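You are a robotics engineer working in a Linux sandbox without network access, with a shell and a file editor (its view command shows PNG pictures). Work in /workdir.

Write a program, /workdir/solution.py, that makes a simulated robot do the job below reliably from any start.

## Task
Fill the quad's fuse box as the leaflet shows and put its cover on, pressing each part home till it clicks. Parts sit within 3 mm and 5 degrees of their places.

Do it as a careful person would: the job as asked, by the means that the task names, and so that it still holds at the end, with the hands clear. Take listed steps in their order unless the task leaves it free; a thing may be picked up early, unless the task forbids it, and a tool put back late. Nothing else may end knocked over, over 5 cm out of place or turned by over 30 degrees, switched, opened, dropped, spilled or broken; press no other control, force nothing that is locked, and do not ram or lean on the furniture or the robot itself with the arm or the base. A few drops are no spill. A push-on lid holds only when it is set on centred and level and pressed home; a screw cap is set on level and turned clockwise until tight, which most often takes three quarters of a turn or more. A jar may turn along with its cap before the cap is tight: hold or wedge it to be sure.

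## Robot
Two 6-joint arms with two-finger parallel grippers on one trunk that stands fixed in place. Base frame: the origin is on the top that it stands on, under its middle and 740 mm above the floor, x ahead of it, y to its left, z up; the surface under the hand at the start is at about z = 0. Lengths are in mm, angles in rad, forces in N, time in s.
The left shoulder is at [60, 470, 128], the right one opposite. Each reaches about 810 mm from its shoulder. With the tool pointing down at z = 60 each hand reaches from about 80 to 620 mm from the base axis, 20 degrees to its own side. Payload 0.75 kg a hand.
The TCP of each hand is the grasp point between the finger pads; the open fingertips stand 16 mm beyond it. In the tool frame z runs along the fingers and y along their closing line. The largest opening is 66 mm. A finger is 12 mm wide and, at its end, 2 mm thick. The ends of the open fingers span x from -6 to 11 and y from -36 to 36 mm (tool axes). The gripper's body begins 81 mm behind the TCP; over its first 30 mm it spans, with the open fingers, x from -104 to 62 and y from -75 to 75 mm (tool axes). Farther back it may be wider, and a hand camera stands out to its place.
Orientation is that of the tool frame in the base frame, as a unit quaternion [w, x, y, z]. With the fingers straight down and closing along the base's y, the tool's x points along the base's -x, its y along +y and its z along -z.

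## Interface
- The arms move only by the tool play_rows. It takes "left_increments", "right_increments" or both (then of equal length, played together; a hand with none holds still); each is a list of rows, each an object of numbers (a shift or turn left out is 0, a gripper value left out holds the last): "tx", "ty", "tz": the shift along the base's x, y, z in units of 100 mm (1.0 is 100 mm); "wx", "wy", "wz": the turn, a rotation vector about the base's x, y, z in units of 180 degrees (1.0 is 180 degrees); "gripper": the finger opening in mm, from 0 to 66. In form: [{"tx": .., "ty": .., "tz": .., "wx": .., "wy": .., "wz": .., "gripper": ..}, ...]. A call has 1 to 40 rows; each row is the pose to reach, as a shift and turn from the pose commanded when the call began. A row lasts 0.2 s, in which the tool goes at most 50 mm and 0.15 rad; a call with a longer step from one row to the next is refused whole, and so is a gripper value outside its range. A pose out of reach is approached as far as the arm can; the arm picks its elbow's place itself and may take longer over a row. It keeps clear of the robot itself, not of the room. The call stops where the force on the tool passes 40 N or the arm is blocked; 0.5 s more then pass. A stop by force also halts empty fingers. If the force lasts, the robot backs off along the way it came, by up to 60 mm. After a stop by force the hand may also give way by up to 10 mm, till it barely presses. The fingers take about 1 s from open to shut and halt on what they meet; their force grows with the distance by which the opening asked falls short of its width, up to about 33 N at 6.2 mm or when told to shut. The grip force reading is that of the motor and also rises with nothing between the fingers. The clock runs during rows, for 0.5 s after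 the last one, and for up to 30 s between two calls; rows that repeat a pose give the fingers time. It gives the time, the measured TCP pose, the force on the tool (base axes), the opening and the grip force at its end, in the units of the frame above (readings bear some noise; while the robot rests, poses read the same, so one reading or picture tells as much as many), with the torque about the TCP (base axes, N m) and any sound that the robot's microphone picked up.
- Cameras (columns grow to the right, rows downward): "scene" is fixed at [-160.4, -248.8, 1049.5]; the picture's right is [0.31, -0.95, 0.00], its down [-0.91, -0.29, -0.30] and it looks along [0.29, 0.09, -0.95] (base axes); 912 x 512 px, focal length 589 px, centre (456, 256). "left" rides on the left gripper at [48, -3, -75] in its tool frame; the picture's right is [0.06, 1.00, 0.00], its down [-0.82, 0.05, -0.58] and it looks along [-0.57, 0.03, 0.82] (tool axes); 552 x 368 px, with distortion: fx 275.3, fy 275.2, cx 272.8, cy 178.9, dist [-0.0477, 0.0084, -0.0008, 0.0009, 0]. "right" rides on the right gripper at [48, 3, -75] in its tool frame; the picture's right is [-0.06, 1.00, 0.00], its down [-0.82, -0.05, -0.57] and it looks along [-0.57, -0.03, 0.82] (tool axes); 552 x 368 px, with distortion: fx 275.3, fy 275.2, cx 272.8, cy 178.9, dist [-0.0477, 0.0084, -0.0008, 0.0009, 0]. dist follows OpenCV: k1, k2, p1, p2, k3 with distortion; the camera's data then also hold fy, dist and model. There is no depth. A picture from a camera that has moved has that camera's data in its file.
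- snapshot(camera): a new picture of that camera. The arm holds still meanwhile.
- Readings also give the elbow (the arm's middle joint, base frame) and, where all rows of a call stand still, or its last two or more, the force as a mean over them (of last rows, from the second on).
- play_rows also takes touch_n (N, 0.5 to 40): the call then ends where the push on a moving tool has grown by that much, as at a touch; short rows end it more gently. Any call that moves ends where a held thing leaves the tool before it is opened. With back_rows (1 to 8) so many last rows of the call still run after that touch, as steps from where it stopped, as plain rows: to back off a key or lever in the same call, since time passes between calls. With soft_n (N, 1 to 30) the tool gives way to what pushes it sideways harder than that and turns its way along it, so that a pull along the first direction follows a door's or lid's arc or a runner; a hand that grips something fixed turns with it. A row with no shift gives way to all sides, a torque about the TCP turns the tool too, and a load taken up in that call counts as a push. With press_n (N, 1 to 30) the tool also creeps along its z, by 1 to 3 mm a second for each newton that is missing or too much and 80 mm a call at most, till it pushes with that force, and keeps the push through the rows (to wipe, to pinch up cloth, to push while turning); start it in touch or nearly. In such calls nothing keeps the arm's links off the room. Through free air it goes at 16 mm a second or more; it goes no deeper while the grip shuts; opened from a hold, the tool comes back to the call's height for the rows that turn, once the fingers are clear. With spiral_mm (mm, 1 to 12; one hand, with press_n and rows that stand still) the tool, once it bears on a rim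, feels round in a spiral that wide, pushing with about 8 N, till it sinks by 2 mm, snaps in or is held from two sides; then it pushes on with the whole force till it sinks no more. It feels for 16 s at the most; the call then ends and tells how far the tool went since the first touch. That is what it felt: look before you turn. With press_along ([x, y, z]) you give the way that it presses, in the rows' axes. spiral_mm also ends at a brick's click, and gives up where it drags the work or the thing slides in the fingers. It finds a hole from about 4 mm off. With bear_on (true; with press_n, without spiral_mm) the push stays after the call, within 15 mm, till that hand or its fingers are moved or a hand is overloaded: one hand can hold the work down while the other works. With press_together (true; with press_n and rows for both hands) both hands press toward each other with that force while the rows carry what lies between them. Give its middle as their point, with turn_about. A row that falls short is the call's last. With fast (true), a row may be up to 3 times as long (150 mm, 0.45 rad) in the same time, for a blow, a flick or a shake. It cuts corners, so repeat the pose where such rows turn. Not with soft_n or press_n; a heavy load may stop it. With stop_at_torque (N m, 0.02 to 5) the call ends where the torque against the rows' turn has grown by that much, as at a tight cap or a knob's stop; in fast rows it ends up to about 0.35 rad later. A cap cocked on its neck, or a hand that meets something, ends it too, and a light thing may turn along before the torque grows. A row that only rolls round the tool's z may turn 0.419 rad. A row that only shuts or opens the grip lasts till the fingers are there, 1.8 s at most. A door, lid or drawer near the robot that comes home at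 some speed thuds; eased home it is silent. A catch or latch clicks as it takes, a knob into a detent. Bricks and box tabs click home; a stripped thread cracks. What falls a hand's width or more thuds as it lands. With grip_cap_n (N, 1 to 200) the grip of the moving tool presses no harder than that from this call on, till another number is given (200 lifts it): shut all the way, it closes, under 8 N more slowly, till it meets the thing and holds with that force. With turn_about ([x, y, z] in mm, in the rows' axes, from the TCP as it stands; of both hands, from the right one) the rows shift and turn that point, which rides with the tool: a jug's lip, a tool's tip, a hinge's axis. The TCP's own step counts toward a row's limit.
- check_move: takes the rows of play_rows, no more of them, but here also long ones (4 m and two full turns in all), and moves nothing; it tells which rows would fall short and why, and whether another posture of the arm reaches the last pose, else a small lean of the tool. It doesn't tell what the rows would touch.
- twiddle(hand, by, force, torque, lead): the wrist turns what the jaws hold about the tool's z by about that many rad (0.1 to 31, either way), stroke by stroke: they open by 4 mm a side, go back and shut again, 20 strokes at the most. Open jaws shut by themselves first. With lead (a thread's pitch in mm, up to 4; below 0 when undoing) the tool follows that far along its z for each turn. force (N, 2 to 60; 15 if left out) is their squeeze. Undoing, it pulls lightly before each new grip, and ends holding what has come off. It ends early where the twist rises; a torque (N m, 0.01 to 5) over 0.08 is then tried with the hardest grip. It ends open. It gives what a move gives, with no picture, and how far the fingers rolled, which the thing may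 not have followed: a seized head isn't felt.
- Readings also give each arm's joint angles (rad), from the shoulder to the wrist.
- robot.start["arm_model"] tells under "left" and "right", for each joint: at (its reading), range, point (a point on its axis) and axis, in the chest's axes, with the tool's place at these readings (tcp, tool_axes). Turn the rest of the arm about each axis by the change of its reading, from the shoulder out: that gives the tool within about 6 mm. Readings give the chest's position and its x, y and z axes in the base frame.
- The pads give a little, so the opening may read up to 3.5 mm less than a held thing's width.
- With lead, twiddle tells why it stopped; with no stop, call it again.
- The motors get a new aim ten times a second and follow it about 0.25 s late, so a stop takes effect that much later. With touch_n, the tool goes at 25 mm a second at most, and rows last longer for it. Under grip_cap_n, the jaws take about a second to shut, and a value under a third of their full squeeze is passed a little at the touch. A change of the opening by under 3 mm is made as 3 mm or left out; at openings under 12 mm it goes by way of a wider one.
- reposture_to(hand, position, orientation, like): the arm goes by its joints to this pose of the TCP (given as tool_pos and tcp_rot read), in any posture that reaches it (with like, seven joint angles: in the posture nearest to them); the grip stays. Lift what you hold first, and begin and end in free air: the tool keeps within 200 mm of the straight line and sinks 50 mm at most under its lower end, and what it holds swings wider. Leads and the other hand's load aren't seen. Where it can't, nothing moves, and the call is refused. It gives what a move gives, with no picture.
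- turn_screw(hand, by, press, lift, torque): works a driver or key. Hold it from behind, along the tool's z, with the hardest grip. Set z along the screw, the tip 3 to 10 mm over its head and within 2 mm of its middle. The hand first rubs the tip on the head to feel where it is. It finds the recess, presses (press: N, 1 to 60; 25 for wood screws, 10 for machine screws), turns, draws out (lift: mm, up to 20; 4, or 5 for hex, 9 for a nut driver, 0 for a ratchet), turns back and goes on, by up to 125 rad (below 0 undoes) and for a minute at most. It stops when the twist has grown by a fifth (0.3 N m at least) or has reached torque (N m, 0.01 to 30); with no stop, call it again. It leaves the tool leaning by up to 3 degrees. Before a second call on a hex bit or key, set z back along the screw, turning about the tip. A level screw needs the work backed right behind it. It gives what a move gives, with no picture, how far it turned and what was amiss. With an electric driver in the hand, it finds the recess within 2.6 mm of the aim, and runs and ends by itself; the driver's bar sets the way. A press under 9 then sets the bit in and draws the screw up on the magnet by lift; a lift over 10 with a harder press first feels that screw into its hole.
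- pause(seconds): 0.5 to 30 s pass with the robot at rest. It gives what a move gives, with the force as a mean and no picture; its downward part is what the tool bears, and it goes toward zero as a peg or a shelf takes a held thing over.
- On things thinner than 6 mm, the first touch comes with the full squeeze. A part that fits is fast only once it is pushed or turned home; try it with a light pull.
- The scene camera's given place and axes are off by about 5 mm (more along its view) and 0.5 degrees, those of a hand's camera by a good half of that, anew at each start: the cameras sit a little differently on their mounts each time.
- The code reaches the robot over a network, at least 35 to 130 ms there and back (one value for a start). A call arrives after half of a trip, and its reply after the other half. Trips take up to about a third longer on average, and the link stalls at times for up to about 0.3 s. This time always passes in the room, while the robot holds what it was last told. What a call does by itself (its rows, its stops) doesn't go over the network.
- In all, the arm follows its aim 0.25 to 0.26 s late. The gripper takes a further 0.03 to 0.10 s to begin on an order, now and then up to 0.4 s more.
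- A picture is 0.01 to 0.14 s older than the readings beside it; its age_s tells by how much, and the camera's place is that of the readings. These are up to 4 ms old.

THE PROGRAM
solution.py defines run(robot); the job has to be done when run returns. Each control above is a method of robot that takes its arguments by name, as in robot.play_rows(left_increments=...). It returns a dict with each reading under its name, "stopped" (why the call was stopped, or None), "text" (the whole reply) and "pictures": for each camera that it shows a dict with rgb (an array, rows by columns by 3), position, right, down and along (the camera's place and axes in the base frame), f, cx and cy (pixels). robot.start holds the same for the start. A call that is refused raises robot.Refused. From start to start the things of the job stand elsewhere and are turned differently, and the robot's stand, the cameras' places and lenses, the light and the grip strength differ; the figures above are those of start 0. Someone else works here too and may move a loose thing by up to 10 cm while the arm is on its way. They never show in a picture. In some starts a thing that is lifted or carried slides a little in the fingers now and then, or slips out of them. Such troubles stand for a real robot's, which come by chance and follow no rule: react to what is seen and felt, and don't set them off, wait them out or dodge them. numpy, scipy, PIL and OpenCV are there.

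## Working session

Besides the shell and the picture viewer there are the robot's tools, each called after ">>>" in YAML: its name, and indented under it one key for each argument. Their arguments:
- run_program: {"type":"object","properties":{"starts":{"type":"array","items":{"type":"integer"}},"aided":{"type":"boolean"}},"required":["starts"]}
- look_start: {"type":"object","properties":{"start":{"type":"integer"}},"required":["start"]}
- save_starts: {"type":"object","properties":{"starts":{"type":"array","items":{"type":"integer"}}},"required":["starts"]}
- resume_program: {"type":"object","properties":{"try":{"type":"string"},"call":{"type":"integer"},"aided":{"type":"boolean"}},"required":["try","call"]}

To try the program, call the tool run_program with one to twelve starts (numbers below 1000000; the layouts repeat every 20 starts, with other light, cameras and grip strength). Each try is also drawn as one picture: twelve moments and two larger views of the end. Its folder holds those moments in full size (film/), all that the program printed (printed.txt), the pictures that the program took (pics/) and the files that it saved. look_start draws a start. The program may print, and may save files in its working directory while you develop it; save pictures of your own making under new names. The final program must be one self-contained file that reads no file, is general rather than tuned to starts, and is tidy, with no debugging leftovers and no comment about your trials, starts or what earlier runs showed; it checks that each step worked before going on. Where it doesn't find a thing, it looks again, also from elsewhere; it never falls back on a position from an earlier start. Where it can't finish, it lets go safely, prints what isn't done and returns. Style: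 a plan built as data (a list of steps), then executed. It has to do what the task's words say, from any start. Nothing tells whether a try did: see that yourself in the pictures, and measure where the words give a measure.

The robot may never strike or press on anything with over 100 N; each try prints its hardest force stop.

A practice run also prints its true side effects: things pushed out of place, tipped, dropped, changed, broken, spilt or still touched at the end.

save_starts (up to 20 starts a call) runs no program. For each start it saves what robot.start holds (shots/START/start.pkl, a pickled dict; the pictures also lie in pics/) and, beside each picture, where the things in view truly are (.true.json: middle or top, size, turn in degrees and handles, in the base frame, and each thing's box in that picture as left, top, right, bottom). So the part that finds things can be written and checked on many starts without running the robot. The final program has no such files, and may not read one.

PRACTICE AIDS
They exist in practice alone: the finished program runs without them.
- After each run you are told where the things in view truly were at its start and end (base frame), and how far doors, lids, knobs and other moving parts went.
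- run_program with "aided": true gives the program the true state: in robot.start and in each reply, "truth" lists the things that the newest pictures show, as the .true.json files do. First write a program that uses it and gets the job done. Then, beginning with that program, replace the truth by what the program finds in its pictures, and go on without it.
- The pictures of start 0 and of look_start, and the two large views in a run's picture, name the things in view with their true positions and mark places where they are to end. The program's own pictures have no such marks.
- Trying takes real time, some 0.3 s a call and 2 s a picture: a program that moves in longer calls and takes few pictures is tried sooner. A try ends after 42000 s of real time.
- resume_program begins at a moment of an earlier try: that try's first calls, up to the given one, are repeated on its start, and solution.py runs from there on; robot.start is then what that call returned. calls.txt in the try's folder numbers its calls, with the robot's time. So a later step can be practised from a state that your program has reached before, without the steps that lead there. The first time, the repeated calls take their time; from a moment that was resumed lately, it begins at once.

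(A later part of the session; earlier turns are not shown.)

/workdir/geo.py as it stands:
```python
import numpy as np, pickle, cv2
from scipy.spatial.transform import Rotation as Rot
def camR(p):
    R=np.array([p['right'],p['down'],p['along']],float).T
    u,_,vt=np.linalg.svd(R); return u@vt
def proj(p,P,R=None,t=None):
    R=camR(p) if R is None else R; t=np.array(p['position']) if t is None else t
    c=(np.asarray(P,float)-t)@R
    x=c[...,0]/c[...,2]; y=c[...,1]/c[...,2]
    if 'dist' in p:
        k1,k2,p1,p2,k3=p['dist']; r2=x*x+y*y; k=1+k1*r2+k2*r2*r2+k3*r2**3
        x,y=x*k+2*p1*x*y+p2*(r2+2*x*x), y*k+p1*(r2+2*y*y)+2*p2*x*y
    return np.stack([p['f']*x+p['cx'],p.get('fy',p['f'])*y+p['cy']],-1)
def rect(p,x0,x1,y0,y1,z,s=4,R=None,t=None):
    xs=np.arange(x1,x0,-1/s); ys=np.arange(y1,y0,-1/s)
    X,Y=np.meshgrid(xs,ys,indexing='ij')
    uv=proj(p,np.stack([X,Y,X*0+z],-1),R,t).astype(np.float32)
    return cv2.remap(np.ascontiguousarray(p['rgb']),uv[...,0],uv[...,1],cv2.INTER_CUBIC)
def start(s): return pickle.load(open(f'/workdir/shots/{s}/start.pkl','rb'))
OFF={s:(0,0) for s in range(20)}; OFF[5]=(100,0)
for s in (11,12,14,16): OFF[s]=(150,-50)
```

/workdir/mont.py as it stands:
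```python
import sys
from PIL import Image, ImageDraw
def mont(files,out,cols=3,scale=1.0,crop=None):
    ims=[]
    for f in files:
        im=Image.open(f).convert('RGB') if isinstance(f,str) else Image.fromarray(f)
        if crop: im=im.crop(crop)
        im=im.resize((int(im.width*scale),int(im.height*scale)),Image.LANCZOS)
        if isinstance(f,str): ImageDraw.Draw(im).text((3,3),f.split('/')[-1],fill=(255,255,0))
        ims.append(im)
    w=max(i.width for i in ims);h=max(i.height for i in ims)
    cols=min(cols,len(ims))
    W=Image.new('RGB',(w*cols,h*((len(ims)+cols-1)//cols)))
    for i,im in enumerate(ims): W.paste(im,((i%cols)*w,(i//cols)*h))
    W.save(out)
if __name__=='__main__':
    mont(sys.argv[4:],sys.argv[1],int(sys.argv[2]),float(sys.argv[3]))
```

```bash
cd /workdir; cat src/e_work.py dbg.py dev.py data.py
```

```text
# ---------------------------------------------------------------- the job's things

# prongs: how far a part goes into its seat; pad: the height at which the fingers hold it.
Kind = namedtuple("Kind", "prongs width pad opening extras")
FUSE_KIND = Kind(prongs=12.7, width=29, pad=15, opening=44, extras=BLADES)
RELAY_KIND = Kind(prongs=11, width=27.5, pad=16, opening=42, extras=[])
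COVER_KIND = Kind(prongs=LEDGE, width=50, pad=32, opening=66, extras=[])
Part = namedtuple("Part", "name kind body source seat")

LOOSE, NEAR, CLOSE = (15, 15, 10, 0.06, 0.06, 0.08), (4, 4, 4, 0.03, 0.03, 0.03), (1, 1, 1, 0.006, 0.006, 0.006)


class Thing:
    """Something that stands on the bench, the parts that it bears, and its pose as each hand saw it."""

    def __init__(self, name, blocks, height, turns, parts=()):
        self.name, self.blocks, self.height, self.turns = name, blocks, height, turns
        self.parts, self.poses, self.guess = dict(parts), {}, None

    @property
    def shape(self):
        return self.blocks + [b for y, body in self.parts.items() for b in moved(body, y=y)]


def upright(pose, height):
    return shift(pose[0, 3], pose[1, 3], height) @ turn("z", np.degrees(np.arctan2(pose[1, 0], pose[0, 0])))


def fitness(view, pose, blocks, mask):
    points, wanted = skin(inv(pose)[:3, 3], blocks, 2)
    pixels = view.project(pose, points)
    keep = view.inside(pixels) & (sample(mask, pixels) < 0.5)
    if keep.sum() < 60:
        return -1.0
    image = plain(view, mask, 2 * view.focal[0] / np.median(place(pose, points[keep])[:, 2]))
    return float(likeness(view, image, pose[None], points[keep][:20000], wanted[keep][:20000])[0])


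class Job:
    def __init__(self, robot):
        self.robot = robot
        self.hands = [Hand(robot, "left"), Hand(robot, "right")]
        self.box = Thing("box", BOX, BOX_HEIGHT, range(-180, 180, 12))
        self.sources = {
            "fuses": Thing("fuse rack", FUSE_RACK, RACK_HEIGHT, range(-90, 90, 10), {y: fuse(None) for y in FUSE_PLACES}),
            "relays": Thing("relay rack", RELAY_RACK, RACK_HEIGHT, range(-90, 90, 15), {y: RELAY for y in RELAY_PLACES}),
            "cover": Thing("cover", COVER, 0, range(-90, 90, 10))}
        self.held = None

    # ------------------------------------------------------------ looking

    def prepare(self):
        for hand in self.hands:
            tips, fit = find_fingers(View(self.robot.start["pictures"][hand.side]), hand.mount @ TIP, hand.opening)
            hand.tips = inv(hand.mount) @ tips
            self.park(hand)

    def park(self, hand):
        hand.move(shift(*(hand.shoulder + (190, -70 * hand.outward, 190))) @ turn("z", -90 * hand.outward) @ DOWN)

    def survey(self, thing):
        view = View(self.robot.snapshot(camera="scene")["pictures"]["scene"])
        view.mask = np.zeros((view.height, view.width), np.float32)
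        found = [match(view, pose, thing.shape, view.mask, (6, 6, 3, 0.03, 0.03, 0.08), (5, 2.5))
                 for pose in sweep(view, thing.shape, thing.height, view.mask, thing.turns)]
        pose, score = max(found, key=lambda one: one[1])
        thing.guess = upright(view.pose @ pose, thing.height)

    def see(self, hand, thing, spread, view=None):
        """Updates the thing's pose from a picture of this hand's camera; tells whether it fitted."""
        view, shape = view or hand.look(), thing.shape
        prior = inv(view.pose) @ thing.poses.get(hand.side, thing.guess)
        for wide in ([spread] if spread is LOOSE else [None, NEAR, LOOSE]):
            pose = match(view, prior, shape, view.mask, wide)[0] if wide else prior
            pose, share, _ = track(view, pose, shape, view.mask, wide or spread, slots=thing is self.box, prior=prior)
            like = fitness(view, pose, shape, view.mask)
            self.note("see", thing, view, pose, share, like, wide, prior)
            if share > 0.65 and like > 0.55:
                thing.poses[hand.side] = view.pose @ pose
                return True
        return False

    def feel(self, hand, part, view, whole=True):
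        """Updates where the part sits in the hand, and masks it in the picture."""
        shape = part.body + part.kind.extras * whole
        mask = None
        if self.box.parts and hand.side in self.box.poses:
            mask = shade(view, inv(view.pose) @ self.box.poses[hand.side],
                         [b for y, body in self.box.parts.items() for b in moved(body, y=y)
                          if (y - part.seat[1, 3]) * hand.outward > 0])
        pose, share, _ = track(view, hand.mount @ self.held, shape, mask, (1, 2, 2, 0.05, 0.005, 0.005), step=2)
        self.note("feel", part, view, pose, share, shape, hand)
        self.held = inv(hand.mount) @ pose
        view.mask = np.maximum(view.mask, shade(view, pose, part.body + part.kind.extras))

    def read_colours(self, hand, rack):
        view = hand.look()
        order = ['orange','yellow','red','white','green','blue']
        self.where = dict(zip(order, FUSE_PLACES))
        rack.parts = {y: fuse(COLOURS[c]) for c, y in self.where.items()}

    # ------------------------------------------------------------ handling

    def grasp_of(self, hand, part, origin):
        """The tool's pose in the part's frame: as upright as the arm's reach allows."""
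        seat = self.box.guess @ part.seat
        facing = np.sign((inv(seat) @ np.r_[hand.shoulder, 1])[1])
        for lean in (0, 10, 15, 20, 25, 30, 35, -10):
            grasp = (shift(z=part.kind.pad) @ turn("x", -lean * facing) @ turn("z", -90 * facing) @ DOWN
                     @ shift(z=7) @ inv(hand.tips))
            if hand.reaches(origin @ grasp, seat @ grasp, seat @ shift(y=-30 * facing, z=70) @ grasp):
                return grasp
        raise Stuck("it is out of reach")

    def fit(self, part):
        source, kind = self.sources[part.source], part.kind
        if source.guess is None:
            self.survey(source)
        hand = min(self.hands, key=lambda one: np.linalg.norm(one.shoulder - source.guess[:3, 3]))
        for other in self.hands:
            if other is not hand and other.pose[2, 3] < 250:
                self.park(other)
        if part.source == "fuses":
            if not hasattr(self, "where"):
                self.read_colours(hand, source)
            y = self.where[part.name.split()[0]]
        else:
            y = max(source.parts, default=0)
        spot = shift(y=y)
        grasp = self.grasp_of(hand, part, source.guess @ spot)

        def above(thing, spot, height, tool):
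            return thing.poses.get(hand.side, thing.guess) @ spot @ shift(z=height) @ tool

        self.travel(hand, above(source, spot, 60, grasp), kind.opening)
        if not self.see(hand, source, NEAR if hand.side in source.poses else LOOSE):
            raise Stuck("source")
        hand.settle(above(source, spot, 32, grasp), 1.5, 3)
        self.see(hand, source, NEAR)
        hand.settle(above(source, spot, 8, grasp), 1.0, 3)
        hand.settle(above(source, spot, 0, grasp), 0.6)
        self.see(hand, source, CLOSE)
        hand.grip(0)
        self.held = inv(hand.pose) @ source.poses[hand.side] @ spot
        self.grasp = grasp
        self.feel(hand, part, hand.look(), False)
        source.parts.pop(y, None)
        for height in (8, 18, 65):
            hand.move(above(source, spot, height, inv(self.held)), pace=15)
            self.note("lift", hand, part)
        tool = lambda: inv(self.held)
        self.travel(hand, above(self.box, part.seat, kind.prongs + 45, tool()))
        for height, spread in ((45, NEAR if hand.side in self.box.poses else LOOSE), (22, NEAR), (8, CLOSE), (3, CLOSE)):
            hand.settle(above(self.box, part.seat, kind.prongs + height, tool()), 0.3 + height / 12, 1 + height / 6)
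            view = hand.look()
            self.feel(hand, part, view)
            if not self.see(hand, self.box, spread, view):
                raise Stuck("box")
            self.note("hover", hand, part)
        self.insert(hand, part)
        self.box.parts[part.seat[1, 3]] = part.body
        hand.grip(kind.opening)
        self.note("open", hand, part)
        hand.move(shift(z=50) @ hand.pose, pace=15)
        self.note("left", hand, part)

    def travel(self, hand, goal, grip=None):
        hand.move(shift(z=15) @ goal, grip)
        hand.move(goal)

    def insert(self, hand, part):
        seat = self.box.poses[hand.side] @ part.seat
        height = lambda: (inv(seat) @ hand.pose @ self.held)[2, 3]
        at = lambda z: seat @ shift(z=z) @ inv(self.held)
        hand.settle(at(part.kind.prongs + 1.5), 0.4, 1.0)
        self.note("aimed", hand, part)
        load, hand.sounds, moved_by = hand.load, [], 9
        for _ in range(40):
            before = height()
            stalled = moved_by < 0.5
            if before > part.kind.prongs - 2 and hand.force[2] > 6:
                hand.relax(load)
                hand.send([{}] * 5, press_n=4, spiral_mm=4, press_along=(-seat[:3, 2]).tolist())
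                self.note("spiral", hand, part)
                load = hand.load
                self.feel(hand, part, hand.look(), False)
            else:
                hand.follow([at(before - (1 if stalled or hand.force[2] > 5 else 2))] * 3, push=-seat[:3, 2] * 2.5 * stalled)
                self.note("push", hand, part)
            moved_by = before - height()
            if hand.sounds or hand.force[2] > 32:
                break
        hand.relax(load)
        self.note("relaxed", hand, part)


def plan():
    fuses = [Part(name + " fuse", FUSE_KIND, fuse(COLOURS[name]), "fuses", shift(y=FUSE_WAYS[name]))
             for name in ("yellow", "red", "green", "orange", "blue")]
    relays = [Part(name + " relay", RELAY_KIND, RELAY, "relays", shift(y=y)) for name, y in zip(("winch", "lamps"), RELAY_WAYS)]
    return fuses + relays + [Part("cover", COVER_KIND, COVER[:1], "cover", shift(z=-LEDGE))]


def run(robot):
    job = Job(robot)
    job.prepare()
    job.survey(job.box)
    for part in plan():
        job.fit(part)
    for hand in job.hands:
        job.park(hand)


import pickle, os
np.set_printoptions(precision=2,suppress=True,linewidth=220)
class Rec:
    def __init__(s,robot): s.r=robot; s.start=robot.start; s.Refused=robot.Refused; s.log=[]
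    def __getattr__(s,n):
        def f(**k):
            r=getattr(s.r,n)(**k); s.log.append((n,k,r)); return r
        return f
    def save(s): pickle.dump((s.start,s.log),open('log.pkl','wb'))
def draw(view,items,name,s=2):
    im=cv2.resize((255*(view.rgb/255.)**.75).astype(np.uint8),None,fx=s,fy=s,interpolation=cv2.INTER_CUBIC)
    for k,(pose,blocks) in enumerate(items):
        edges=block_edges(view,pose,blocks,2.5) if isinstance(blocks,list) else blocks
        here,al,n,_=edge_frames(view,pose,*edges)
        for p,a in zip(here,al):
            if abs(p).max()<2000: cv2.line(im,tuple((((p-a*1.+.5)*s-.5)*16).astype(int).tolist()),tuple((((p+a*1.+.5)*s-.5)*16).astype(int).tolist()),[(0,255,255),(255,0,255),(255,255,255)][k%3],1,cv2.LINE_AA,4)
    if name: cv2.imwrite(name+".jpg",im[...,::-1])
    return im
def pd(T):
    u=untwist(T); return np.r_[u[:3],np.degrees(u[3:])]

N=[0]
def _note(self,tag,*a):
    N[0]+=1; n=len(self.robot.log)
    if tag=='see':
        thing,view,pose,share,like,wide,prior=a
        print(f'{n} see {thing.name} sup {share:.2f} like {like:.2f} wide {wide and wide[0]}',pd(inv(prior)@pose).round(1)); draw(view,[(pose,thing.shape)],f'd{n:03d}_see')
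    elif tag=='feel':
        part,view,pose,share,shape,hand=a
        print(f'{n} feel {part.name} sup {share:.2f}',pd(self.grasp@inv(hand.mount)@pose).round(1),hand.opening); draw(view,[(pose,shape)],f'd{n:03d}_feel')
    else:
        hand,part=a; box=self.box.poses.get(hand.side,self.box.guess); Q=inv(box@part.seat)@hand.pose@self.held
        key=part.name.split()[0] if 'fuse' in part.name else part.name.split()[-1]
        tr=[t for t in hand.reply.get('truth',[]) if key in t['name']]; tr=sorted(tr,key=lambda t:np.linalg.norm(t['centre']-hand.pose[:3,3]))[:1]
        print(n,tag,'tip',place(Q,(0,0,-part.kind.prongs*(part.name!='cover'))).round(1)[:2],'h',Q[2,3].round(1),pd(Q)[3:].round(1),hand.force.round(0),hand.reply.get('heard',''),*[(t['centre'],t['tilt'],t['yaw']) for t in tr],(hand.reply['stopped'] or '')[-90:])
Job.note=_note
_run=run
def run(robot):
    robot=Rec(robot)
    try: _run(robot)
    except Stuck as e: print('STUCK',e)
    finally: robot.save(); print('\n'*0+' '*1500)
import pickle,glob,time,sys
for f in sorted(glob.glob('/workdir/src/[a-d]_*.py')): exec(compile(open(f).read(),f,'exec'))
exec(open('/workdir/dbg.py').read())
from geo import OFF
from mont import mont
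def load(run):
    """views of a run's log, in order"""
    start,log=pickle.load(open(f'/workdir/runs/{run}/log.pkl','rb'))
    tips={}
    for side in ('left','right'):
        v=View(start['pictures'][side]); tool=inv(v.pose)@reading_pose(start,side)
        P,s=find_fingers(v,tool@TIP,start[side+'_opening']); tips[side]=inv(tool)@P
    last=start; out=[]
    for i,(n,k,r) in enumerate(log):
        if n=='snapshot':
            side=k['camera']; v=View(r['pictures'][side]); v.side=side; v.truth=r.get('truth'); v.call=i
            if side=='scene': v.mask=np.zeros((v.height,v.width),np.float32)
            else:
                v.tool=inv(v.pose)@reading_pose(last,side); v.opening=last[side+'_opening']; v.tips=tips[side]; v.mask=finger_mask(v,v.tool@tips[side],v.opening); v.reply=last
            out.append(v)
        elif 'left_tool_pos' in r: last=r
    return out
```

```bash
cd /workdir; cut -c1-200 runs/010_start2/printed.txt | grep -n "" | sed -n '1,140p'
```

```text
1:9 see fuse rack sup 1.00 like 0.88 wide 15 [-9.1  3.6 -6.7  1.6 -1.3  1.9]
2:11 see fuse rack sup 1.00 like 0.89 wide None [-0.  -0.3 -0.  -0.2 -0.1 -0.1]
3:19 see fuse rack sup 0.98 like 0.91 wide None [-0.7 -1.  -0.2 -0.1  0.1 -0.1]
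4:21 feel yellow fuse sup 1.00 [-0.1  0.6 -0.9  0.1  0.3 -0.2] 28.1
5:22 lift tip [ -7.  148.3] h -16.5 [ 1.6 -1.4  1.3] [ 1. -1. -3.]  ([127.0, 101.0, 30.0], 0, -90.0) 
6:23 lift tip [ -6.6 147.8] h -3.2 [ 1.4 -1.1  0.9] [-1. -1. -2.]  ([128.0, 100.0, 43.0], 0, -90.0) 
7:24 lift tip [ -7.1 143.9] h 40.9 [ 1.  -1.4  1.2] [ 0.  0. -3.]  ([127.0, 97.0, 87.0], 0, -90.0) 
8:28 feel yellow fuse sup 1.00 [-0.2  0.8 -1.   0.8  0.6 -0.1] 28.1
9:28 see box sup 0.94 like 0.79 wide 15 [ -5.2   0.5 -10.9   1.2  -0.7   1.6]
10:28 hover tip [6.6 0.9] h 67.5 [-0.7  0.9 -1.7] [ 1. -8.  1.]  ([135.0, -46.0, 105.0], 2, -91.0) 
11:30 feel yellow fuse sup 1.00 [-0.1  0.8 -1.   0.8  0.8 -0. ] 28.1
12:30 see box sup 0.90 like 0.81 wide None [-0.4  0.   1.4  0.4 -0.6 -0. ]
13:30 hover tip [0.4 1.3] h 33.1 [-0.6  0.8  0. ] [ 0. -0.  1.]  ([129.0, -46.0, 72.0], 1, -90.0) 
14:32 feel yellow fuse sup 0.97 [-0.1  0.8 -1.2  1.5  0.8 -0. ] 28.1
15:32 see box sup 0.88 like 0.81 wide None [-0.4 -0.1 -0.3 -0.  -0.   0. ]
16:32 hover tip [0.9 0.7] h 20.5 [0.6 0.1 0. ] [ 0. -0.  1.]  ([129.0, -47.0, 59.0], 0, -90.0) 
17:38 feel yellow fuse sup 1.00 [-0.1  0.8 -0.9  0.8  0.8  0. ] 28.1
18:38 see box sup 0.92 like 0.81 wide None [-0.2 -0.5  0.1 -0.   0.1 -0. ]
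19:38 hover tip [-0.3 -0.4] h 16.0 [-1.  -0.3  0. ] [ 1. -6.  0.]  ([127.0, -47.0, 55.0], 1, -90.0) 
20:40 aimed tip [ 0.2 -0. ] h 14.1 [ 0.3 -0.1  0.2] [-0.  6. -2.]  ([128.0, -47.0, 53.0], 1, -90.0) 
21:41 push tip [-0.6 -0.7] h 12.3 [-0.1 -0.  -0.3] [ 0. -7.  0.]  ([127.0, -48.0, 51.0], 1, -90.0) 
22:42 push tip [0.2 0.5] h 9.4 [0.  0.1 0.3] [ 0. -3.  3.]  ([128.0, -47.0, 48.0], 0, -90.0) 
23:43 push tip [0.3 0.4] h 9.2 [-0.  -0.1  0. ] [ 0. -0.  3.]  ([128.0, -47.0, 47.0], 1, -90.0) 
24:44 push tip [0.  0.1] h 8.5 [ 0.  -0.  -0.2] [-0.  8.  3.]  ([128.0, -47.0, 47.0], 1, -90.0) 
25:45 push tip [0.1 0.3] h 5.7 [-0.  -0.1 -0.1] [1. 0. 6.]  ([128.0, -47.0, 44.0], 1, -90.0) 
26:46 push tip [-0.   0.3] h 5.6 [0.1 0.  0.1] [1. 9. 3.]  ([128.0, -47.0, 44.0], 0, -90.0) 
27:47 push tip [0.  0.1] h 5.0 [ 0.   0.1 -0.1] [1. 2. 8.]  ([128.0, -47.0, 43.0], 0, -90.0) 
28:48 push tip [0.  0.1] h 4.1 [ 0.  -0.2 -0.1] [ 1.  1. 11.]  ([128.0, -47.0, 43.0], 1, -90.0) 
29:49 push tip [-0.1  0.1] h 4.0 [0.  0.1 0.2] [ 0.  2. 12.]  ([128.0, -47.0, 43.0], 0, -90.0) 
30:50 push tip [-0.   0.2] h 3.5 [0.  0.1 0.1] [-0. -1. 16.]  ([128.0, -47.0, 42.0], 0, -90.0) 
31:51 push tip [-0.   0.2] h 3.4 [0.  0.1 0. ] [ 0.  1. 16.]  ([128.0, -47.0, 42.0], 0, -90.0) 
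32:52 push tip [-0.  -0.3] h 2.6 [-0.2 -0.3  0. ] [ 0.  1. 15.]  ([128.0, -47.0, 41.0], 1, -90.0) 
33:53 push tip [-0.1 -0.3] h 2.5 [-0.2  0.2 -0.1] [-0.  5. 12.]  ([128.0, -47.0, 41.0], 1, -90.0) 
34:54 push tip [-0.  -0.3] h 2.5 [ 0.  -0.2 -0.1] [-1.  8. 15.]  ([128.0, -47.0, 41.0], 1, -90.0) 
35:55 push tip [-0.2 -0.5] h 2.4 [-0.3  0.1  0.2] [ 0. -3. 11.]  ([128.0, -47.0, 41.0], 1, -90.0) 
36:56 push tip [ 0.  -0.3] h 2.4 [-0.2 -0.1 -0.1] [-0.  1. 18.]  ([128.0, -47.0, 41.0], 1, -90.0) 
37:57 push tip [-0.1 -0.5] h -1.2 [-0.  -0.1  0.2] [-0.  3. 17.] snap ([128.0, -47.0, 38.0], 1, -90.0) 
38:58 relaxed tip [-0.3 -0.5] h -1.2 [-0.   0.   0.1] [-0. -0. -3.]  ([128.0, -47.0, 38.0], 1, -90.0) 
39:59 open tip [ 0.7 -1. ] h -1.6 [-0.3 -0.2  0.1] [ 1. -4. -0.]  ([128.0, -47.0, 38.0], 0, -90.0) 
40:60 left tip [1.2 1.1] h 49.2 [-0.1 -0.   0.3] [-0.  2. -2.]  ([128.0, -47.0, 38.0], 0, -90.0) 
41:64 see fuse rack sup 0.70 like 0.86 wide None [ 0.8  1.9 -0.5  0.2 -0.7  1.4]
42:66 see fuse rack sup 1.00 like 0.89 wide None [ 1.3 -1.  -0.1 -0.   0.6 -1.3]
43:70 see fuse rack sup 1.00 like 0.90 wide None [-1.2 -0.8 -0.2 -0.   0.3 -0.1]
44:72 feel red fuse sup 0.76 [-1.4 -1.  -1.2  0.5  0.2 -0.7] 28.1
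45:73 lift tip [  5.2 169.3] h -12.8 [ 0.2  0.3 -0.6] [-0. -0. -3.]  ([129.0, 141.0, 31.0], 0, -90.0) 
46:74 lift tip [  3.8 168.2] h -1.3 [-0.4  0.2 -0.6] [-0.  1. -3.]  ([127.0, 140.0, 43.0], 1, -90.0) 
47:75 lift tip [  5.4 166.7] h 46.8 [-0.4  0.1 -0.5] [ 0.  1. -4.]  ([128.0, 137.0, 91.0], 1, -90.0) 
48:79 feel red fuse sup 1.00 [-0.  -0.6 -0.3  0.6 -0.  -0.7] 28.1
49:79 see box sup 0.88 like 0.82 wide None [ 1.2  1.4 -0.1  0.2 -1.1  0.4]
50:79 hover tip [ 0.4 -0.1] h 58.2 [-0.3  0.7 -0.1] [ 1. -7. -0.]  ([126.0, -29.0, 97.0], 0, -90.0) 
51:81 feel red fuse sup 1.00 [-0.  -0.4  0.1  0.6 -0.  -0.7] 28.1
52:81 see box sup 0.71 like 0.83 wide None [ 0.2 -0.6 -0.3 -0.3  1.2 -0.4]
53:81 hover tip [-1.1  1.4] h 36.5 [ 0.4 -1.2  0.3] [-0. -2.  2.]  ([126.0, -28.0, 75.0], 1, -89.0) 
54:84 feel red fuse sup 0.91 [-0.  -0.5 -0.4  0.7  0.1 -0.5] 28.1
55:84 see box sup 0.88 like 0.84 wide None [-0.7 -0.4  0.1  0.1 -0.1 -0.1]
56:84 hover tip [0.6 0.9] h 18.1 [0.1 0.2 0. ] [-1.  6. -0.]  ([128.0, -28.0, 57.0], 0, -90.0) 
57:88 feel red fuse sup 0.92 [-0.  -0.5 -0.5  0.7  0.2 -0.5] 28.1
58:88 see box sup 0.92 like 0.83 wide None [-0.2 -0.1  0.2  0.  -0.1  0. ]
59:88 hover tip [ 0.3 -0. ] h 15.6 [0.1 0.1 0.2] [ 1. -3. -1.]  ([128.0, -29.0, 55.0], 0, -90.0) 
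60:93 aimed tip [-0.4  0.3] h 13.6 [0.1 0.1 0. ] [-0.  5. -1.]  ([127.0, -29.0, 53.0], 0, -90.0) 
61:94 push tip [ 0.2 -1.9] h 13.4 [-0.4 -0.2  0. ] [ 0. -1.  1.]  ([128.0, -31.0, 53.0], 1, -90.0) 
62:95 push tip [0.  0.4] h 11.0 [ 0.2  0.  -0.1] [-0. -1.  1.]  ([128.0, -29.0, 50.0], 0, -90.0) 
63:96 push tip [0.6 0.5] h 9.0 [0.2 0.3 0.2] [-0. -2.  2.]  ([128.0, -29.0, 48.0], 1, -90.0) 
64:97 push tip [0.8 0.5] h 6.0 [ 0.1 -0.2 -0.1] [ 0. -1.  4.]  ([128.0, -29.0, 45.0], 1, -90.0) 
65:98 push tip [0.1 0.5] h 3.5 [-0.  -0.2  0. ] [ 1. -2.  6.]  ([128.0, -29.0, 43.0], 2, -90.0) 
66:99 push tip [0.  0.4] h 3.5 [-0.   0.  -0.1] [0. 8. 1.]  ([128.0, -29.0, 43.0], 2, -90.0) 
67:100 push tip [0.1 0.3] h 3.5 [ 0.1  0.1 -0.1] [-1. 12.  5.]  ([128.0, -29.0, 43.0], 1, -90.0) 
68:101 push tip [0.1 0.3] h 3.2 [0.1 0.1 0.1] [1. 2. 9.]  ([128.0, -29.0, 42.0], 1, -90.0) 
69:102 push tip [0.  0.2] h 2.2 [-0.   0.  -0.1] [ 1.  4. 11.]  ([128.0, -29.0, 42.0], 1, -90.0) 
70:103 push tip [0.2 0.2] h 1.4 [-0.   0.  -0.1] [ 1.  2. 11.]  ([128.0, -29.0, 41.0], 1, -90.0) 
71:104 push tip [0.2 0.2] h 0.9 [-0.   0.  -0.1] [ 1.  4. 11.]  ([128.0, -29.0, 40.0], 1, -90.0) 
72:105 push tip [-0.1  0.1] h -1.9 [ 0.1 -0.1  0.1] [ 1.  4. 11.] snap ([128.0, -29.0, 38.0], 1, -90.0) 
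73:106 relaxed tip [-0.1  0.1] h -1.9 [ 0.1 -0.2 -0.1] [-1.  2. -8.]  ([128.0, -29.0, 38.0], 1, -90.0) 
74:107 open tip [-0.8  0. ] h -1.7 [-0.   0.   0.1] [0. 1. 1.]  ([128.0, -29.0, 38.0], 0, -90.0) 
75:108 left tip [ 1.8 -0.2] h 49.3 [-0.  -0.3  0.3] [-0.  1. -1.]  ([128.0, -29.0, 38.0], 0, -90.0) 
76:113 see fuse rack sup 0.99 like 0.90 wide None [ 2.6  0.9 -1.1  0.2  0.5  0.1]
77:115 see fuse rack sup 0.98 like 0.92 wide None [-0.9 -1.  -0.3 -0.1 -0.1 -0.1]
78:126 see fuse rack sup 0.99 like 0.92 wide None [-0.8 -0.7 -0.1 -0.1  0.2 -0.1]
79:128 feel green fuse sup 0.94 [-0.  -2.7 -1.6 -0.8  0.3  0.3] 28.2
80:129 lift tip [  6.3 319.5] h -13.8 [-0.5  0.8 -0.5] [ 0.  0. -3.]  ([128.0, 221.0, 32.0], 0, -90.0) 
81:130 lift tip [  6.8 317.8] h -3.7 [-0.1  0.8 -0.4] [ 1.  1. -4.]  ([128.0, 218.0, 42.0], 1, -90.0) 
82:131 lift tip [  8.2 318.4] h 43.7 [-0.2  0.5  0.1] [ 0. -0. -2.]  ([128.0, 218.0, 90.0], 1, -90.0) 
83:135 feel green fuse sup 0.89 [ 0.2 -2.4 -1.4 -0.5 -0.2  0.4] 28.2
84:135 see box sup 0.72 like 0.80 wide None [-1.9 -0.3  1.5  0.1 -2.   1.3]
85:135 hover tip [4.3 1.2] h 56.7 [ 0.2  1.8 -1.3] [  0. -10.   1.]  ([130.0, -100.0, 96.0], 1, -90.0) 
86:137 feel green fuse sup 0.95 [-0.1 -1.7 -0.3 -0.8 -0.   0.5] 28.2
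87:137 see box sup 0.77 like 0.80 wide None [-0.2 -1.1 -1.4 -0.9 -0.5 -1. ]
88:137 hover tip [-1.   1.9] h 39.2 [0.3 0.8 1.2] [ 1. -8.  0.]  ([125.0, -100.0, 76.0], 2, -89.0) 
89:142 feel green fuse sup 0.89 [-0.4 -1.   0.7 -1.2  0.2  0.3] 28.2
90:142 see box sup 0.68 like 0.77 wide None [-0.4 -0.4  0.2 -0.1  0.1 -0.2]
91:142 hover tip [0.1 1. ] h 20.0 [-0.2  0.3 -0.2] [ 0. -4. -1.]  ([127.0, -101.0, 56.0], 2, -90.0) 
92:148 feel green fuse sup 0.86 [-0.3 -1.4  0.2 -1.1  0.3  0.1] 28.2
93:148 see box sup 0.67 like 0.79 wide None [0.  0.2 0.6 0.4 1.8 0.1]
94:148 hover tip [ 0.1 -0.7] h 14.8 [-0.5 -1.7 -0.2] [ 0. -8.  0.]  ([127.0, -102.0, 52.0], 3, -90.0) 
95:151 aimed tip [ 0.2 -0.1] h 15.0 [0.1 0.2 0.1] [-1.  8. -1.]  ([128.0, -102.0, 52.0], 1, -90.0) 
96:152 push tip [ 0.3 -2. ] h 13.6 [-0.3  0.1  0. ] [ 0. -2.  8.]  ([128.0, -104.0, 50.0], 1, -90.0) 
97:154 spiral tip [-8.5 -3.4] h 13.7 [-2.   0.3  0.1] [ 1. -0.  6.]  ([120.0, -105.0, 50.0], 1, -90.0) 
98:155 feel green fuse sup 0.98 [ 0.  -2.2 -1.  -0.4  0.3 -0.1] 28.1
99:157 spiral tip [-17.5   1.3] h 9.3 [-0.8  0.1 -0.3] [ 0. -1.  6.]  ([110.0, -100.0, 47.0], 1, -90.0) 
100:158 feel green fuse sup 0.97 [-0.  -2.4 -1.  -0.8  0.3 -0.2] 28.1
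101:159 push tip [-17.5   1.3] h 8.1 [ 0.2  1.1 -0.9] [-7.  3.  2.]  ([111.0, -100.0, 46.0], 0, -91.0) 
102:160 push tip [-17.6   1.3] h 6.1 [ 0.3  1.3 -0.9] [-15.   5.   4.]  ([111.0, -100.0, 44.0], 0, -91.0) 
103:161 push tip [-17.6   0.2] h 4.8 [ 0.2  1.2 -1.1] [-21.   9.   5.]  ([111.0, -101.0, 43.0], 0, -91.0) 
104:162 push tip [-17.5  -0.3] h 4.1 [ 0.2  0.6 -1.3] [-24.   9.   8.]  ([110.0, -102.0, 42.0], 0, -91.0) 
105:163 push tip [-17.5  -0.6] h 4.1 [ 0.2  0.5 -1.3] [-26.   8.  10.]  ([110.0, -102.0, 42.0], 1, -91.0) 
106:164 push tip [-17.4  -1. ] h 3.4 [ 0.   0.2 -1.4] [-27.   4.   9.]  ([110.0, -102.0, 41.0], 2, -90.0) pped in row 3 (left hand): the arm was blocked; the commanded pose is now the measured one
107:165 push tip [-17.6  -1.2] h 3.3 [-0.1  0.6 -1.3] [-6. -3.  3.]  ([111.0, -102.0, 41.0], 2, -90.0) 
108:166 push tip [-17.7  -1.2] h 2.9 [-0.2  1.3 -1. ] [-13.  -2.   5.]  ([111.0, -102.0, 41.0], 2, -90.0) 
109:167 push tip [-17.6  -0.7] h 2.0 [ 0.2  1.2 -1.1] [-19.   2.   6.]  ([111.0, -102.0, 40.0], 3, -90.0) 
110:168 push tip [-17.7  -1. ] h 1.8 [-0.2  1.1 -1.2] [-23.  -6.   5.]  ([111.0, -102.0, 40.0], 2, -90.0) 
111:169 push tip [-17.2  -0.9] h -0.3 [ 0.1 -0.1 -1.2] [-25.   6.   6.]  ([110.0, -101.0, 38.0], 2, -90.0) 
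112:170 push tip [-17.3  -0.4] h -0.5 [ 0.2 -0.  -1.6] [-25.  -2.   6.]  ([110.0, -101.0, 38.0], 2, -91.0) pped in row 3 (left hand): the arm was blocked; the commanded pose is now the measured one
113:171 push tip [-17.5  -0.8] h -0.4 [-0.   0.7 -1.3] [-7. -1.  7.]  ([111.0, -102.0, 38.0], 2, -90.0) 
114:172 push tip [-17.6  -1. ] h -0.5 [-0.2  0.7 -1.3] [-13.  -2.  15.]  ([111.0, -102.0, 38.0], 2, -90.0) 
115:173 push tip [-17.6  -1.1] h -0.4 [-0.1  0.8 -1.3] [-19.   5.   9.]  ([111.0, -102.0, 38.0], 2, -90.0) 
116:174 push tip [-17.6  -1.1] h -0.4 [ 0.1  0.8 -1.1] [-21.   3.  15.]  ([111.0, -102.0, 38.0], 2, -90.0) 
117:175 push tip [-17.7  -1.2] h -0.4 [-0.   0.7 -1.3] [-23.  -7.   8.]  ([111.0, -102.0, 38.0], 2, -90.0) 
118:176 push tip [-17.8  -0.5] h 0.4 [-0.3  0.6 -1.4] [-27.  -5.  10.]  ([110.0, -101.0, 39.0], 2, -90.0) pped in row 3 (left hand): the arm was blocked; the commanded pose is now the measured one
119:177 push tip [-17.8  -0.9] h -0.5 [-0.1  0.7 -1.3] [-8. 10.  5.]  ([110.0, -102.0, 38.0], 2, -90.0) 
120:178 push tip [-17.9  -1.3] h -0.4 [-0.1  1.  -1.2] [-15.  12.   9.]  ([111.0, -102.0, 38.0], 2, -90.0) 
121:179 push tip [-17.9  -1.4] h -0.4 [-0.2  0.9 -1.2] [-19.  -0.  16.]  ([111.0, -102.0, 38.0], 2, -90.0) 
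122:180 push tip [-17.7  -1.4] h -0.3 [-0.1  1.  -1.2] [-22.   6.  10.]  ([111.0, -102.0, 38.0], 2, -90.0) 
123:181 push tip [-17.5  -1.4] h -0.4 [-0.3  0.5 -1.3] [-25.  -2.  19.]  ([110.0, -102.0, 38.0], 2, -90.0) 
124:182 push tip [-17.7  -1.1] h -0.7 [-0.3  0.5 -1.3] [-26.   0.  14.]  ([110.0, -102.0, 38.0], 2, -90.0) pped in row 3 (left hand): the arm was blocked; the commanded pose is now the measured one
125:183 push tip [-17.7  -1. ] h -0.5 [ 0.1  0.6 -1.3] [-7.  8.  4.]  ([110.0, -102.0, 38.0], 2, -90.0) 
126:184 push tip [-17.7  -1.4] h -0.5 [-0.3  0.7 -1.3] [-14.  -1.  16.]  ([111.0, -102.0, 38.0], 2, -90.0) 
127:185 push tip [-17.8  -1.5] h -0.4 [-0.3  0.9 -1.3] [-19.   5.   9.]  ([111.0, -102.0, 38.0], 2, -90.0) 
128:186 push tip [-17.7  -1.5] h -0.4 [-0.1  0.8 -1.3] [-22.   5.  11.]  ([111.0, -102.0, 38.0], 2, -90.0) 
129:187 push tip [-17.7  -1.4] h -0.4 [-0.   0.7 -1.3] [-25.  -3.  18.]  ([110.0, -102.0, 38.0], 2, -90.0) 
130:188 push tip [-17.6  -0.8] h -0.6 [-0.   0.4 -1.2] [-26. -10.  11.]  ([110.0, -102.0, 38.0], 2, -90.0) pped in row 3 (left hand): the arm was blocked; the commanded pose is now the measured one
131:189 push tip [-17.8  -1.1] h -0.5 [-0.1  0.8 -1.3] [-8. 11.  5.]  ([111.0, -102.0, 38.0], 2, -90.0) 
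132:190 push tip [-17.8  -1.1] h -0.4 [-0.   0.9 -1.3] [-14.   6.  14.]  ([111.0, -102.0, 38.0], 2, -90.0) 
133:191 push tip [-17.8  -1.2] h -0.4 [-0.   1.1 -1.3] [-18.  -1.  16.]  ([111.0, -102.0, 38.0], 2, -90.0) 
134:192 push tip [-17.8  -1.4] h -0.4 [-0.3  1.  -1. ] [-22.  -6.   8.]  ([111.0, -102.0, 38.0], 2, -90.0) 
135:193 push tip [-17.6  -1.4] h -0.5 [-0.   0.6 -1.4] [-25.   7.  13.]  ([110.0, -102.0, 38.0], 2, -90.0) 
136:194 push tip [-17.6  -0.9] h -0.7 [ 0.1  0.5 -1.4] [-27.   2.  12.]  ([110.0, -102.0, 38.0], 2, -90.0) pped in row 3 (left hand): the arm was blocked; the commanded pose is now the measured one
137:195 push tip [-17.7  -1.1] h -0.6 [-0.1  0.8 -1.3] [-7. -1.  6.]  ([111.0, -102.0, 38.0], 2, -90.0) 
138:196 relaxed tip [-17.7  -1. ] h -0.7 [-0.1  0.8 -1.3] [0. 2. 0.]  ([111.0, -102.0, 38.0], 2, -90.0) 
139:197 open tip [-17.7  -1.1] h -0.6 [-0.1  0.8 -1.3] [ 0.  2. -0.]  ([110.0, -102.0, 37.0], 0, -90.0) 
140:198 left tip [-15.4  -1.6] h 44.7 [ 0.4  0.7 -1.2] [ 0.  1. -2.]  ([110.0, -102.0, 37.0], 0, -90.0) 
```

```bash
cd /workdir; cut -c1-170 runs/010_start2/printed.txt | grep -v "see fuse rack\|lift" | awk 'NR>150' | grep -n -A200 "relay" | grep -v "feel\|hover" | cut -c1-150 | tail -90; cat runs/010_start2/calls.txt | tail -3
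```

```text
39:321 see relay rack sup 0.85 like 0.83 wide 15 [-24.6  -3.7  -4.4  -0.5   3.8  -5.5]
40:324 see relay rack sup 0.55 like 0.81 wide None [-0.4 -1.2 -0.8  0.3 -0.9 -0.2]
41:324 see relay rack sup 0.91 like 0.89 wide 4 [ 2.3 -1.4 -0.3  0.4 -1.5 -0.4]
42:329 see relay rack sup 0.42 like 0.85 wide None [ 0.4  0.1 -0.8  0.5  0.4 -0.2]
43:329 see relay rack sup 0.96 like 0.91 wide 4 [ 2.9  0.  -0.5  0.5 -0.2 -0.5]
46-338 see box sup 0.89 like 0.89 wide 15 [-16.1  -2.   -4.9  -0.1   0.1  -5.6]
49-340 see box sup 0.84 like 0.91 wide None [ 1.6 -2.  -0.8 -0.8  2.7  0.1]
52-342 see box sup 0.89 like 0.88 wide None [ 0.7  1.1  0.8 -0.1 -0.4 -0.2]
55-344 see box sup 0.90 like 0.87 wide None [ 0.2  0.   0.2  0.1  0.  -0. ]
57-349 aimed tip [ 1.1 -0.7] h 12.5 [-0.3  0.2 -0.1] [ 0.  2. -1.]  ([129.0, -129.0, 53.0], 2, -90.0) 
58-350 push tip [-0.2  0.4] h 10.5 [ 0.3 -0.3 -0.2] [ 1.  3. -0.]  ([127.0, -128.0, 51.0], 1, -90.0) 
59-351 push tip [-0.4  0.3] h 10.6 [-0.1  0.1 -0.1] [-1. -4.  1.]  ([127.0, -128.0, 51.0], 1, -90.0) 
60-352 push tip [ 0.6 -0.4] h 8.0 [-0.3  0.1  0.4] [-1.  0.  3.]  ([128.0, -129.0, 49.0], 2, -90.0) 
61-353 push tip [ 0.7 -0.6] h 6.5 [-0.2 -0.2 -0.2] [-0. -1.  7.]  ([128.0, -129.0, 47.0], 1, -90.0) 
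62-354 push tip [ 0.7 -0.7] h 4.8 [ 0.  -0.1  0. ] [ 1. -0.  9.]  ([128.0, -129.0, 45.0], 1, -90.0) 
63-355 push tip [ 0.6 -0.7] h 4.8 [ 0.  -0.1  0. ] [ 1. -8.  7.]  ([128.0, -129.0, 45.0], 1, -90.0) 
64-356 push tip [ 0.6 -0.6] h 4.8 [ 0.  -0.1  0. ] [ 1. -9. 11.]  ([128.0, -129.0, 45.0], 1, -90.0) 
65-357 push tip [ 0.6 -0.5] h 4.4 [ 0.  -0.1  0. ] [  2. -10.  13.]  ([128.0, -129.0, 45.0], 1, -90.0) 
66-358 push tip [ 0.5 -0. ] h 3.8 [ 0.  -0.1  0. ] [  2. -10.  16.]  ([128.0, -128.0, 44.0], 2, -90.0) 
67-359 push tip [0.6 0.3] h 2.8 [0.2 0.  0.1] [ 3. -6. 20.]  ([128.0, -128.0, 44.0], 2, -90.0) 
68-360 push tip [0.9 0.2] h 2.3 [0.2 0.  0. ] [ 4. -4. 17.]  ([128.0, -128.0, 43.0], 2, -90.0) 
69-361 push tip [0.8 0.2] h 0.5 [-0.1  0.1 -0.6] [ 6. -4. 18.]  ([128.0, -128.0, 41.0], 2, -91.0) 
70-362 push tip [0.7 0.1] h -0.4 [-0.1 -0.1  0. ] [ 5. -6. 21.] snap ([128.0, -128.0, 41.0], 2, -90.0) 
71-363 relaxed tip [0.7 0.1] h -0.3 [ 0.1 -0.2  0. ] [ 1. -1.  0.]  ([128.0, -128.0, 41.0], 2, -90.0) 
72-364 open tip [0.5 0.2] h -0.3 [ 0.1 -0.2  0. ] [0. 1. 0.]  ([128.0, -128.0, 41.0], 2, -90.0) 
73-365 left tip [-1.2  0.8] h 50.1 [ 0.2 -0.5 -0.2] [ 0. -0. -2.]  ([128.0, -128.0, 41.0], 2, -90.0) 
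74:369 see relay rack sup 0.87 like 0.68 wide None [-1.   1.   1.   0.2  0.8  1.1]
75:371 see relay rack sup 0.86 like 0.68 wide None [ 2.   0.  -0.2  0.  -0.2 -0.4]
76:375 see relay rack sup 0.42 like 0.66 wide None [ 0.1 -1.1  1.1 -0.4  0.4 -0.1]
77:375 see relay rack sup 0.87 like 0.70 wide 4 [ 3.2  0.2 -0.4 -0.  -0.4 -0.5]
80-384 see box sup 0.80 like 0.87 wide None [-0.2 -0.1 -0.2  0.2  0.4  0.3]
83-386 see box sup 0.81 like 0.82 wide None [ 2.  -0.2  0.2 -0.2 -0.4 -0.3]
86-388 see box sup 0.84 like 0.80 wide None [ 1.1  0.6 -0.2  0.  -0.  -0.2]
89-391 see box sup 0.85 like 0.79 wide None [ 0.6  0.1  0.1 -0.1  0.1 -0. ]
91-396 aimed tip [-1.   0.4] h 12.6 [0.2 0.  0.3] [ 0. -1. -2.]  ([127.0, -162.0, 54.0], 0, -90.0) 
92-397 push tip [0.7 1. ] h 11.5 [ 0.2 -0.1 -0.4] [-0.  0.  1.]  ([128.0, -162.0, 52.0], 0, -90.0) 
93-398 push tip [ 0.7 -0.4] h 9.1 [-0.2 -0.2 -0. ] [0. 0. 2.]  ([128.0, -163.0, 50.0], 1, -90.0) 
94-399 push tip [ 0.5 -0.4] h 8.2 [-0.2 -0.  -0. ] [ 1. -0.  2.]  ([128.0, -163.0, 49.0], 1, -90.0) 
95-400 push tip [ 0.8 -0.4] h 6.5 [-0.   0.   0.3] [ 2. -2.  6.]  ([128.0, -163.0, 48.0], 1, -89.0) 
96-401 push tip [ 0.6 -0.2] h 5.6 [-0.   0.   0.1] [ 2. -4.  8.]  ([128.0, -163.0, 47.0], 1, -90.0) 
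97-402 push tip [ 0.7 -0.3] h 4.9 [ 0.1 -0.1 -0. ] [ 4. -3. 10.]  ([128.0, -163.0, 46.0], 1, -90.0) 
98-403 push tip [ 0.8 -0.2] h 4.6 [ 0.2 -0.1 -0.2] [ 4. -5. 12.]  ([128.0, -163.0, 46.0], 0, -90.0) 
99-404 push tip [ 0.8 -0.1] h 3.8 [ 0.  -0.2 -0. ] [  3. -10.  12.]  ([128.0, -163.0, 45.0], 1, -90.0) 
100-405 push tip [ 0.8 -0.1] h 3.4 [ 0.  -0.2  0.1] [ 5. -6. 16.]  ([128.0, -163.0, 45.0], 1, -90.0) 
101-406 push tip [ 0.8 -0.2] h 3.3 [ 0.1 -0.2 -0. ] [ 6. -6. 17.]  ([128.0, -163.0, 45.0], 1, -90.0) 
102-407 push tip [ 0.9 -0.3] h 2.3 [ 0.2 -0.3  0.2] [ 6. -6. 20.]  ([128.0, -163.0, 44.0], 1, -89.0) 
103-408 push tip [ 0.7 -0.2] h 2.2 [-0.2 -0.2  0.3] [  6. -11.  20.]  ([128.0, -163.0, 44.0], 1, -89.0) 
104-409 push tip [ 0.9 -0.1] h -0.6 [-0.1 -0.1 -0. ] [ 9. -4. 20.] snap ([128.0, -163.0, 41.0], 1, -90.0) 
105-410 relaxed tip [1.  0.1] h -0.5 [ 0.  -0.2 -0.2] [ 0. -0. -2.]  ([128.0, -163.0, 41.0], 1, -90.0) 
106-411 open tip [1.  0.2] h -0.4 [ 0.  -0.3 -0.2] [ 0. -1. -1.]  ([128.0, -163.0, 41.0], 1, -90.0) 
107-412 left tip [-1.4  0.4] h 48.4 [-0.1 -0.1 -0.2] [ 0.  0. -3.]  ([128.0, -163.0, 41.0], 1, -90.0) 
108-419 see cover sup 0.65 like 0.76 wide 15 [-16.5 -16.5  -3.5   1.1  22.7   2.8]
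109-422 see cover sup 0.26 like 0.11 wide None [ 0.5  4.2  0.7 -1.6 -0.7  0.1]
110-422 see cover sup 0.48 like 0.63 wide 4 [ 3.7 -3.3  3.6  2.4 10.5 -1.9]
111-422 see cover sup 0.60 like 0.72 wide 15 [-5.4  9.7  4.9  1.9 22.3 -0.1]
112-429 see cover sup 0.27 like 0.04 wide None [-0.2  0.4  0.2  0.1  0.1  0.4]
113-429 see cover sup 0.42 like 0.62 wide 4 [ 4.3 -2.1 -1.1  2.4 10.8 -2.3]
114-429 see cover sup 0.38 like 0.73 wide 15 [-3.6 -8.5 -8.7  4.9 20.2 -0.5]
117-                                                                                                                                                  
118-Traceback (most recent call last):
119-  File "<frozen runpy>", line 203, in _run_module_as_main
120-  File "<frozen runpy>", line 88, in _run_code
123-  File "solution.py", line 911, in run
124-    try: _run(robot)
125-         ~~~~^^^^^^^
126-  File "solution.py", line 867, in run
127-    job.fit(part)
128-    ~~~~~~~^^^^^^
129-  File "solution.py", line 815, in fit
130-    if not self.see(hand, self.box, spread, view):
131-           ~~~~~~~~^^^^^^^^^^^^^^^^^^^^^^^^^^^^^^
132-  File "solution.py", line 733, in see
133-    pose, share, _ = track(view, pose, shape, view.mask, wide or spread, slots=thing is self.box, prior=prior)
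134-                     ~~~~~^^^^^^^^^^^^^^^^^^^^^^^^^^^^^^^^^^^^^^^^^^^^^^^^^^^^^^^^^^^^^^^^^^^^^^^^^^^^^^^^^^^^
135-  File "solution.py", line 489, in track
136-    marks = edge_marks(view, pose, block_edges(view, pose, blocks, step), reach, mask=mask)
137-  File "solution.py", line 234, in edge_marks
138-    profile = sample(view.rgb if image is None else image, grid).mean(2).reshape(len(points), len(offsets), -1)
139-ValueError: cannot reshape array of size 0 into shape (0,27,newaxis)
436 526.6 s play_rows
437 527.6 s play_rows
438 527.6 s snapshot
```

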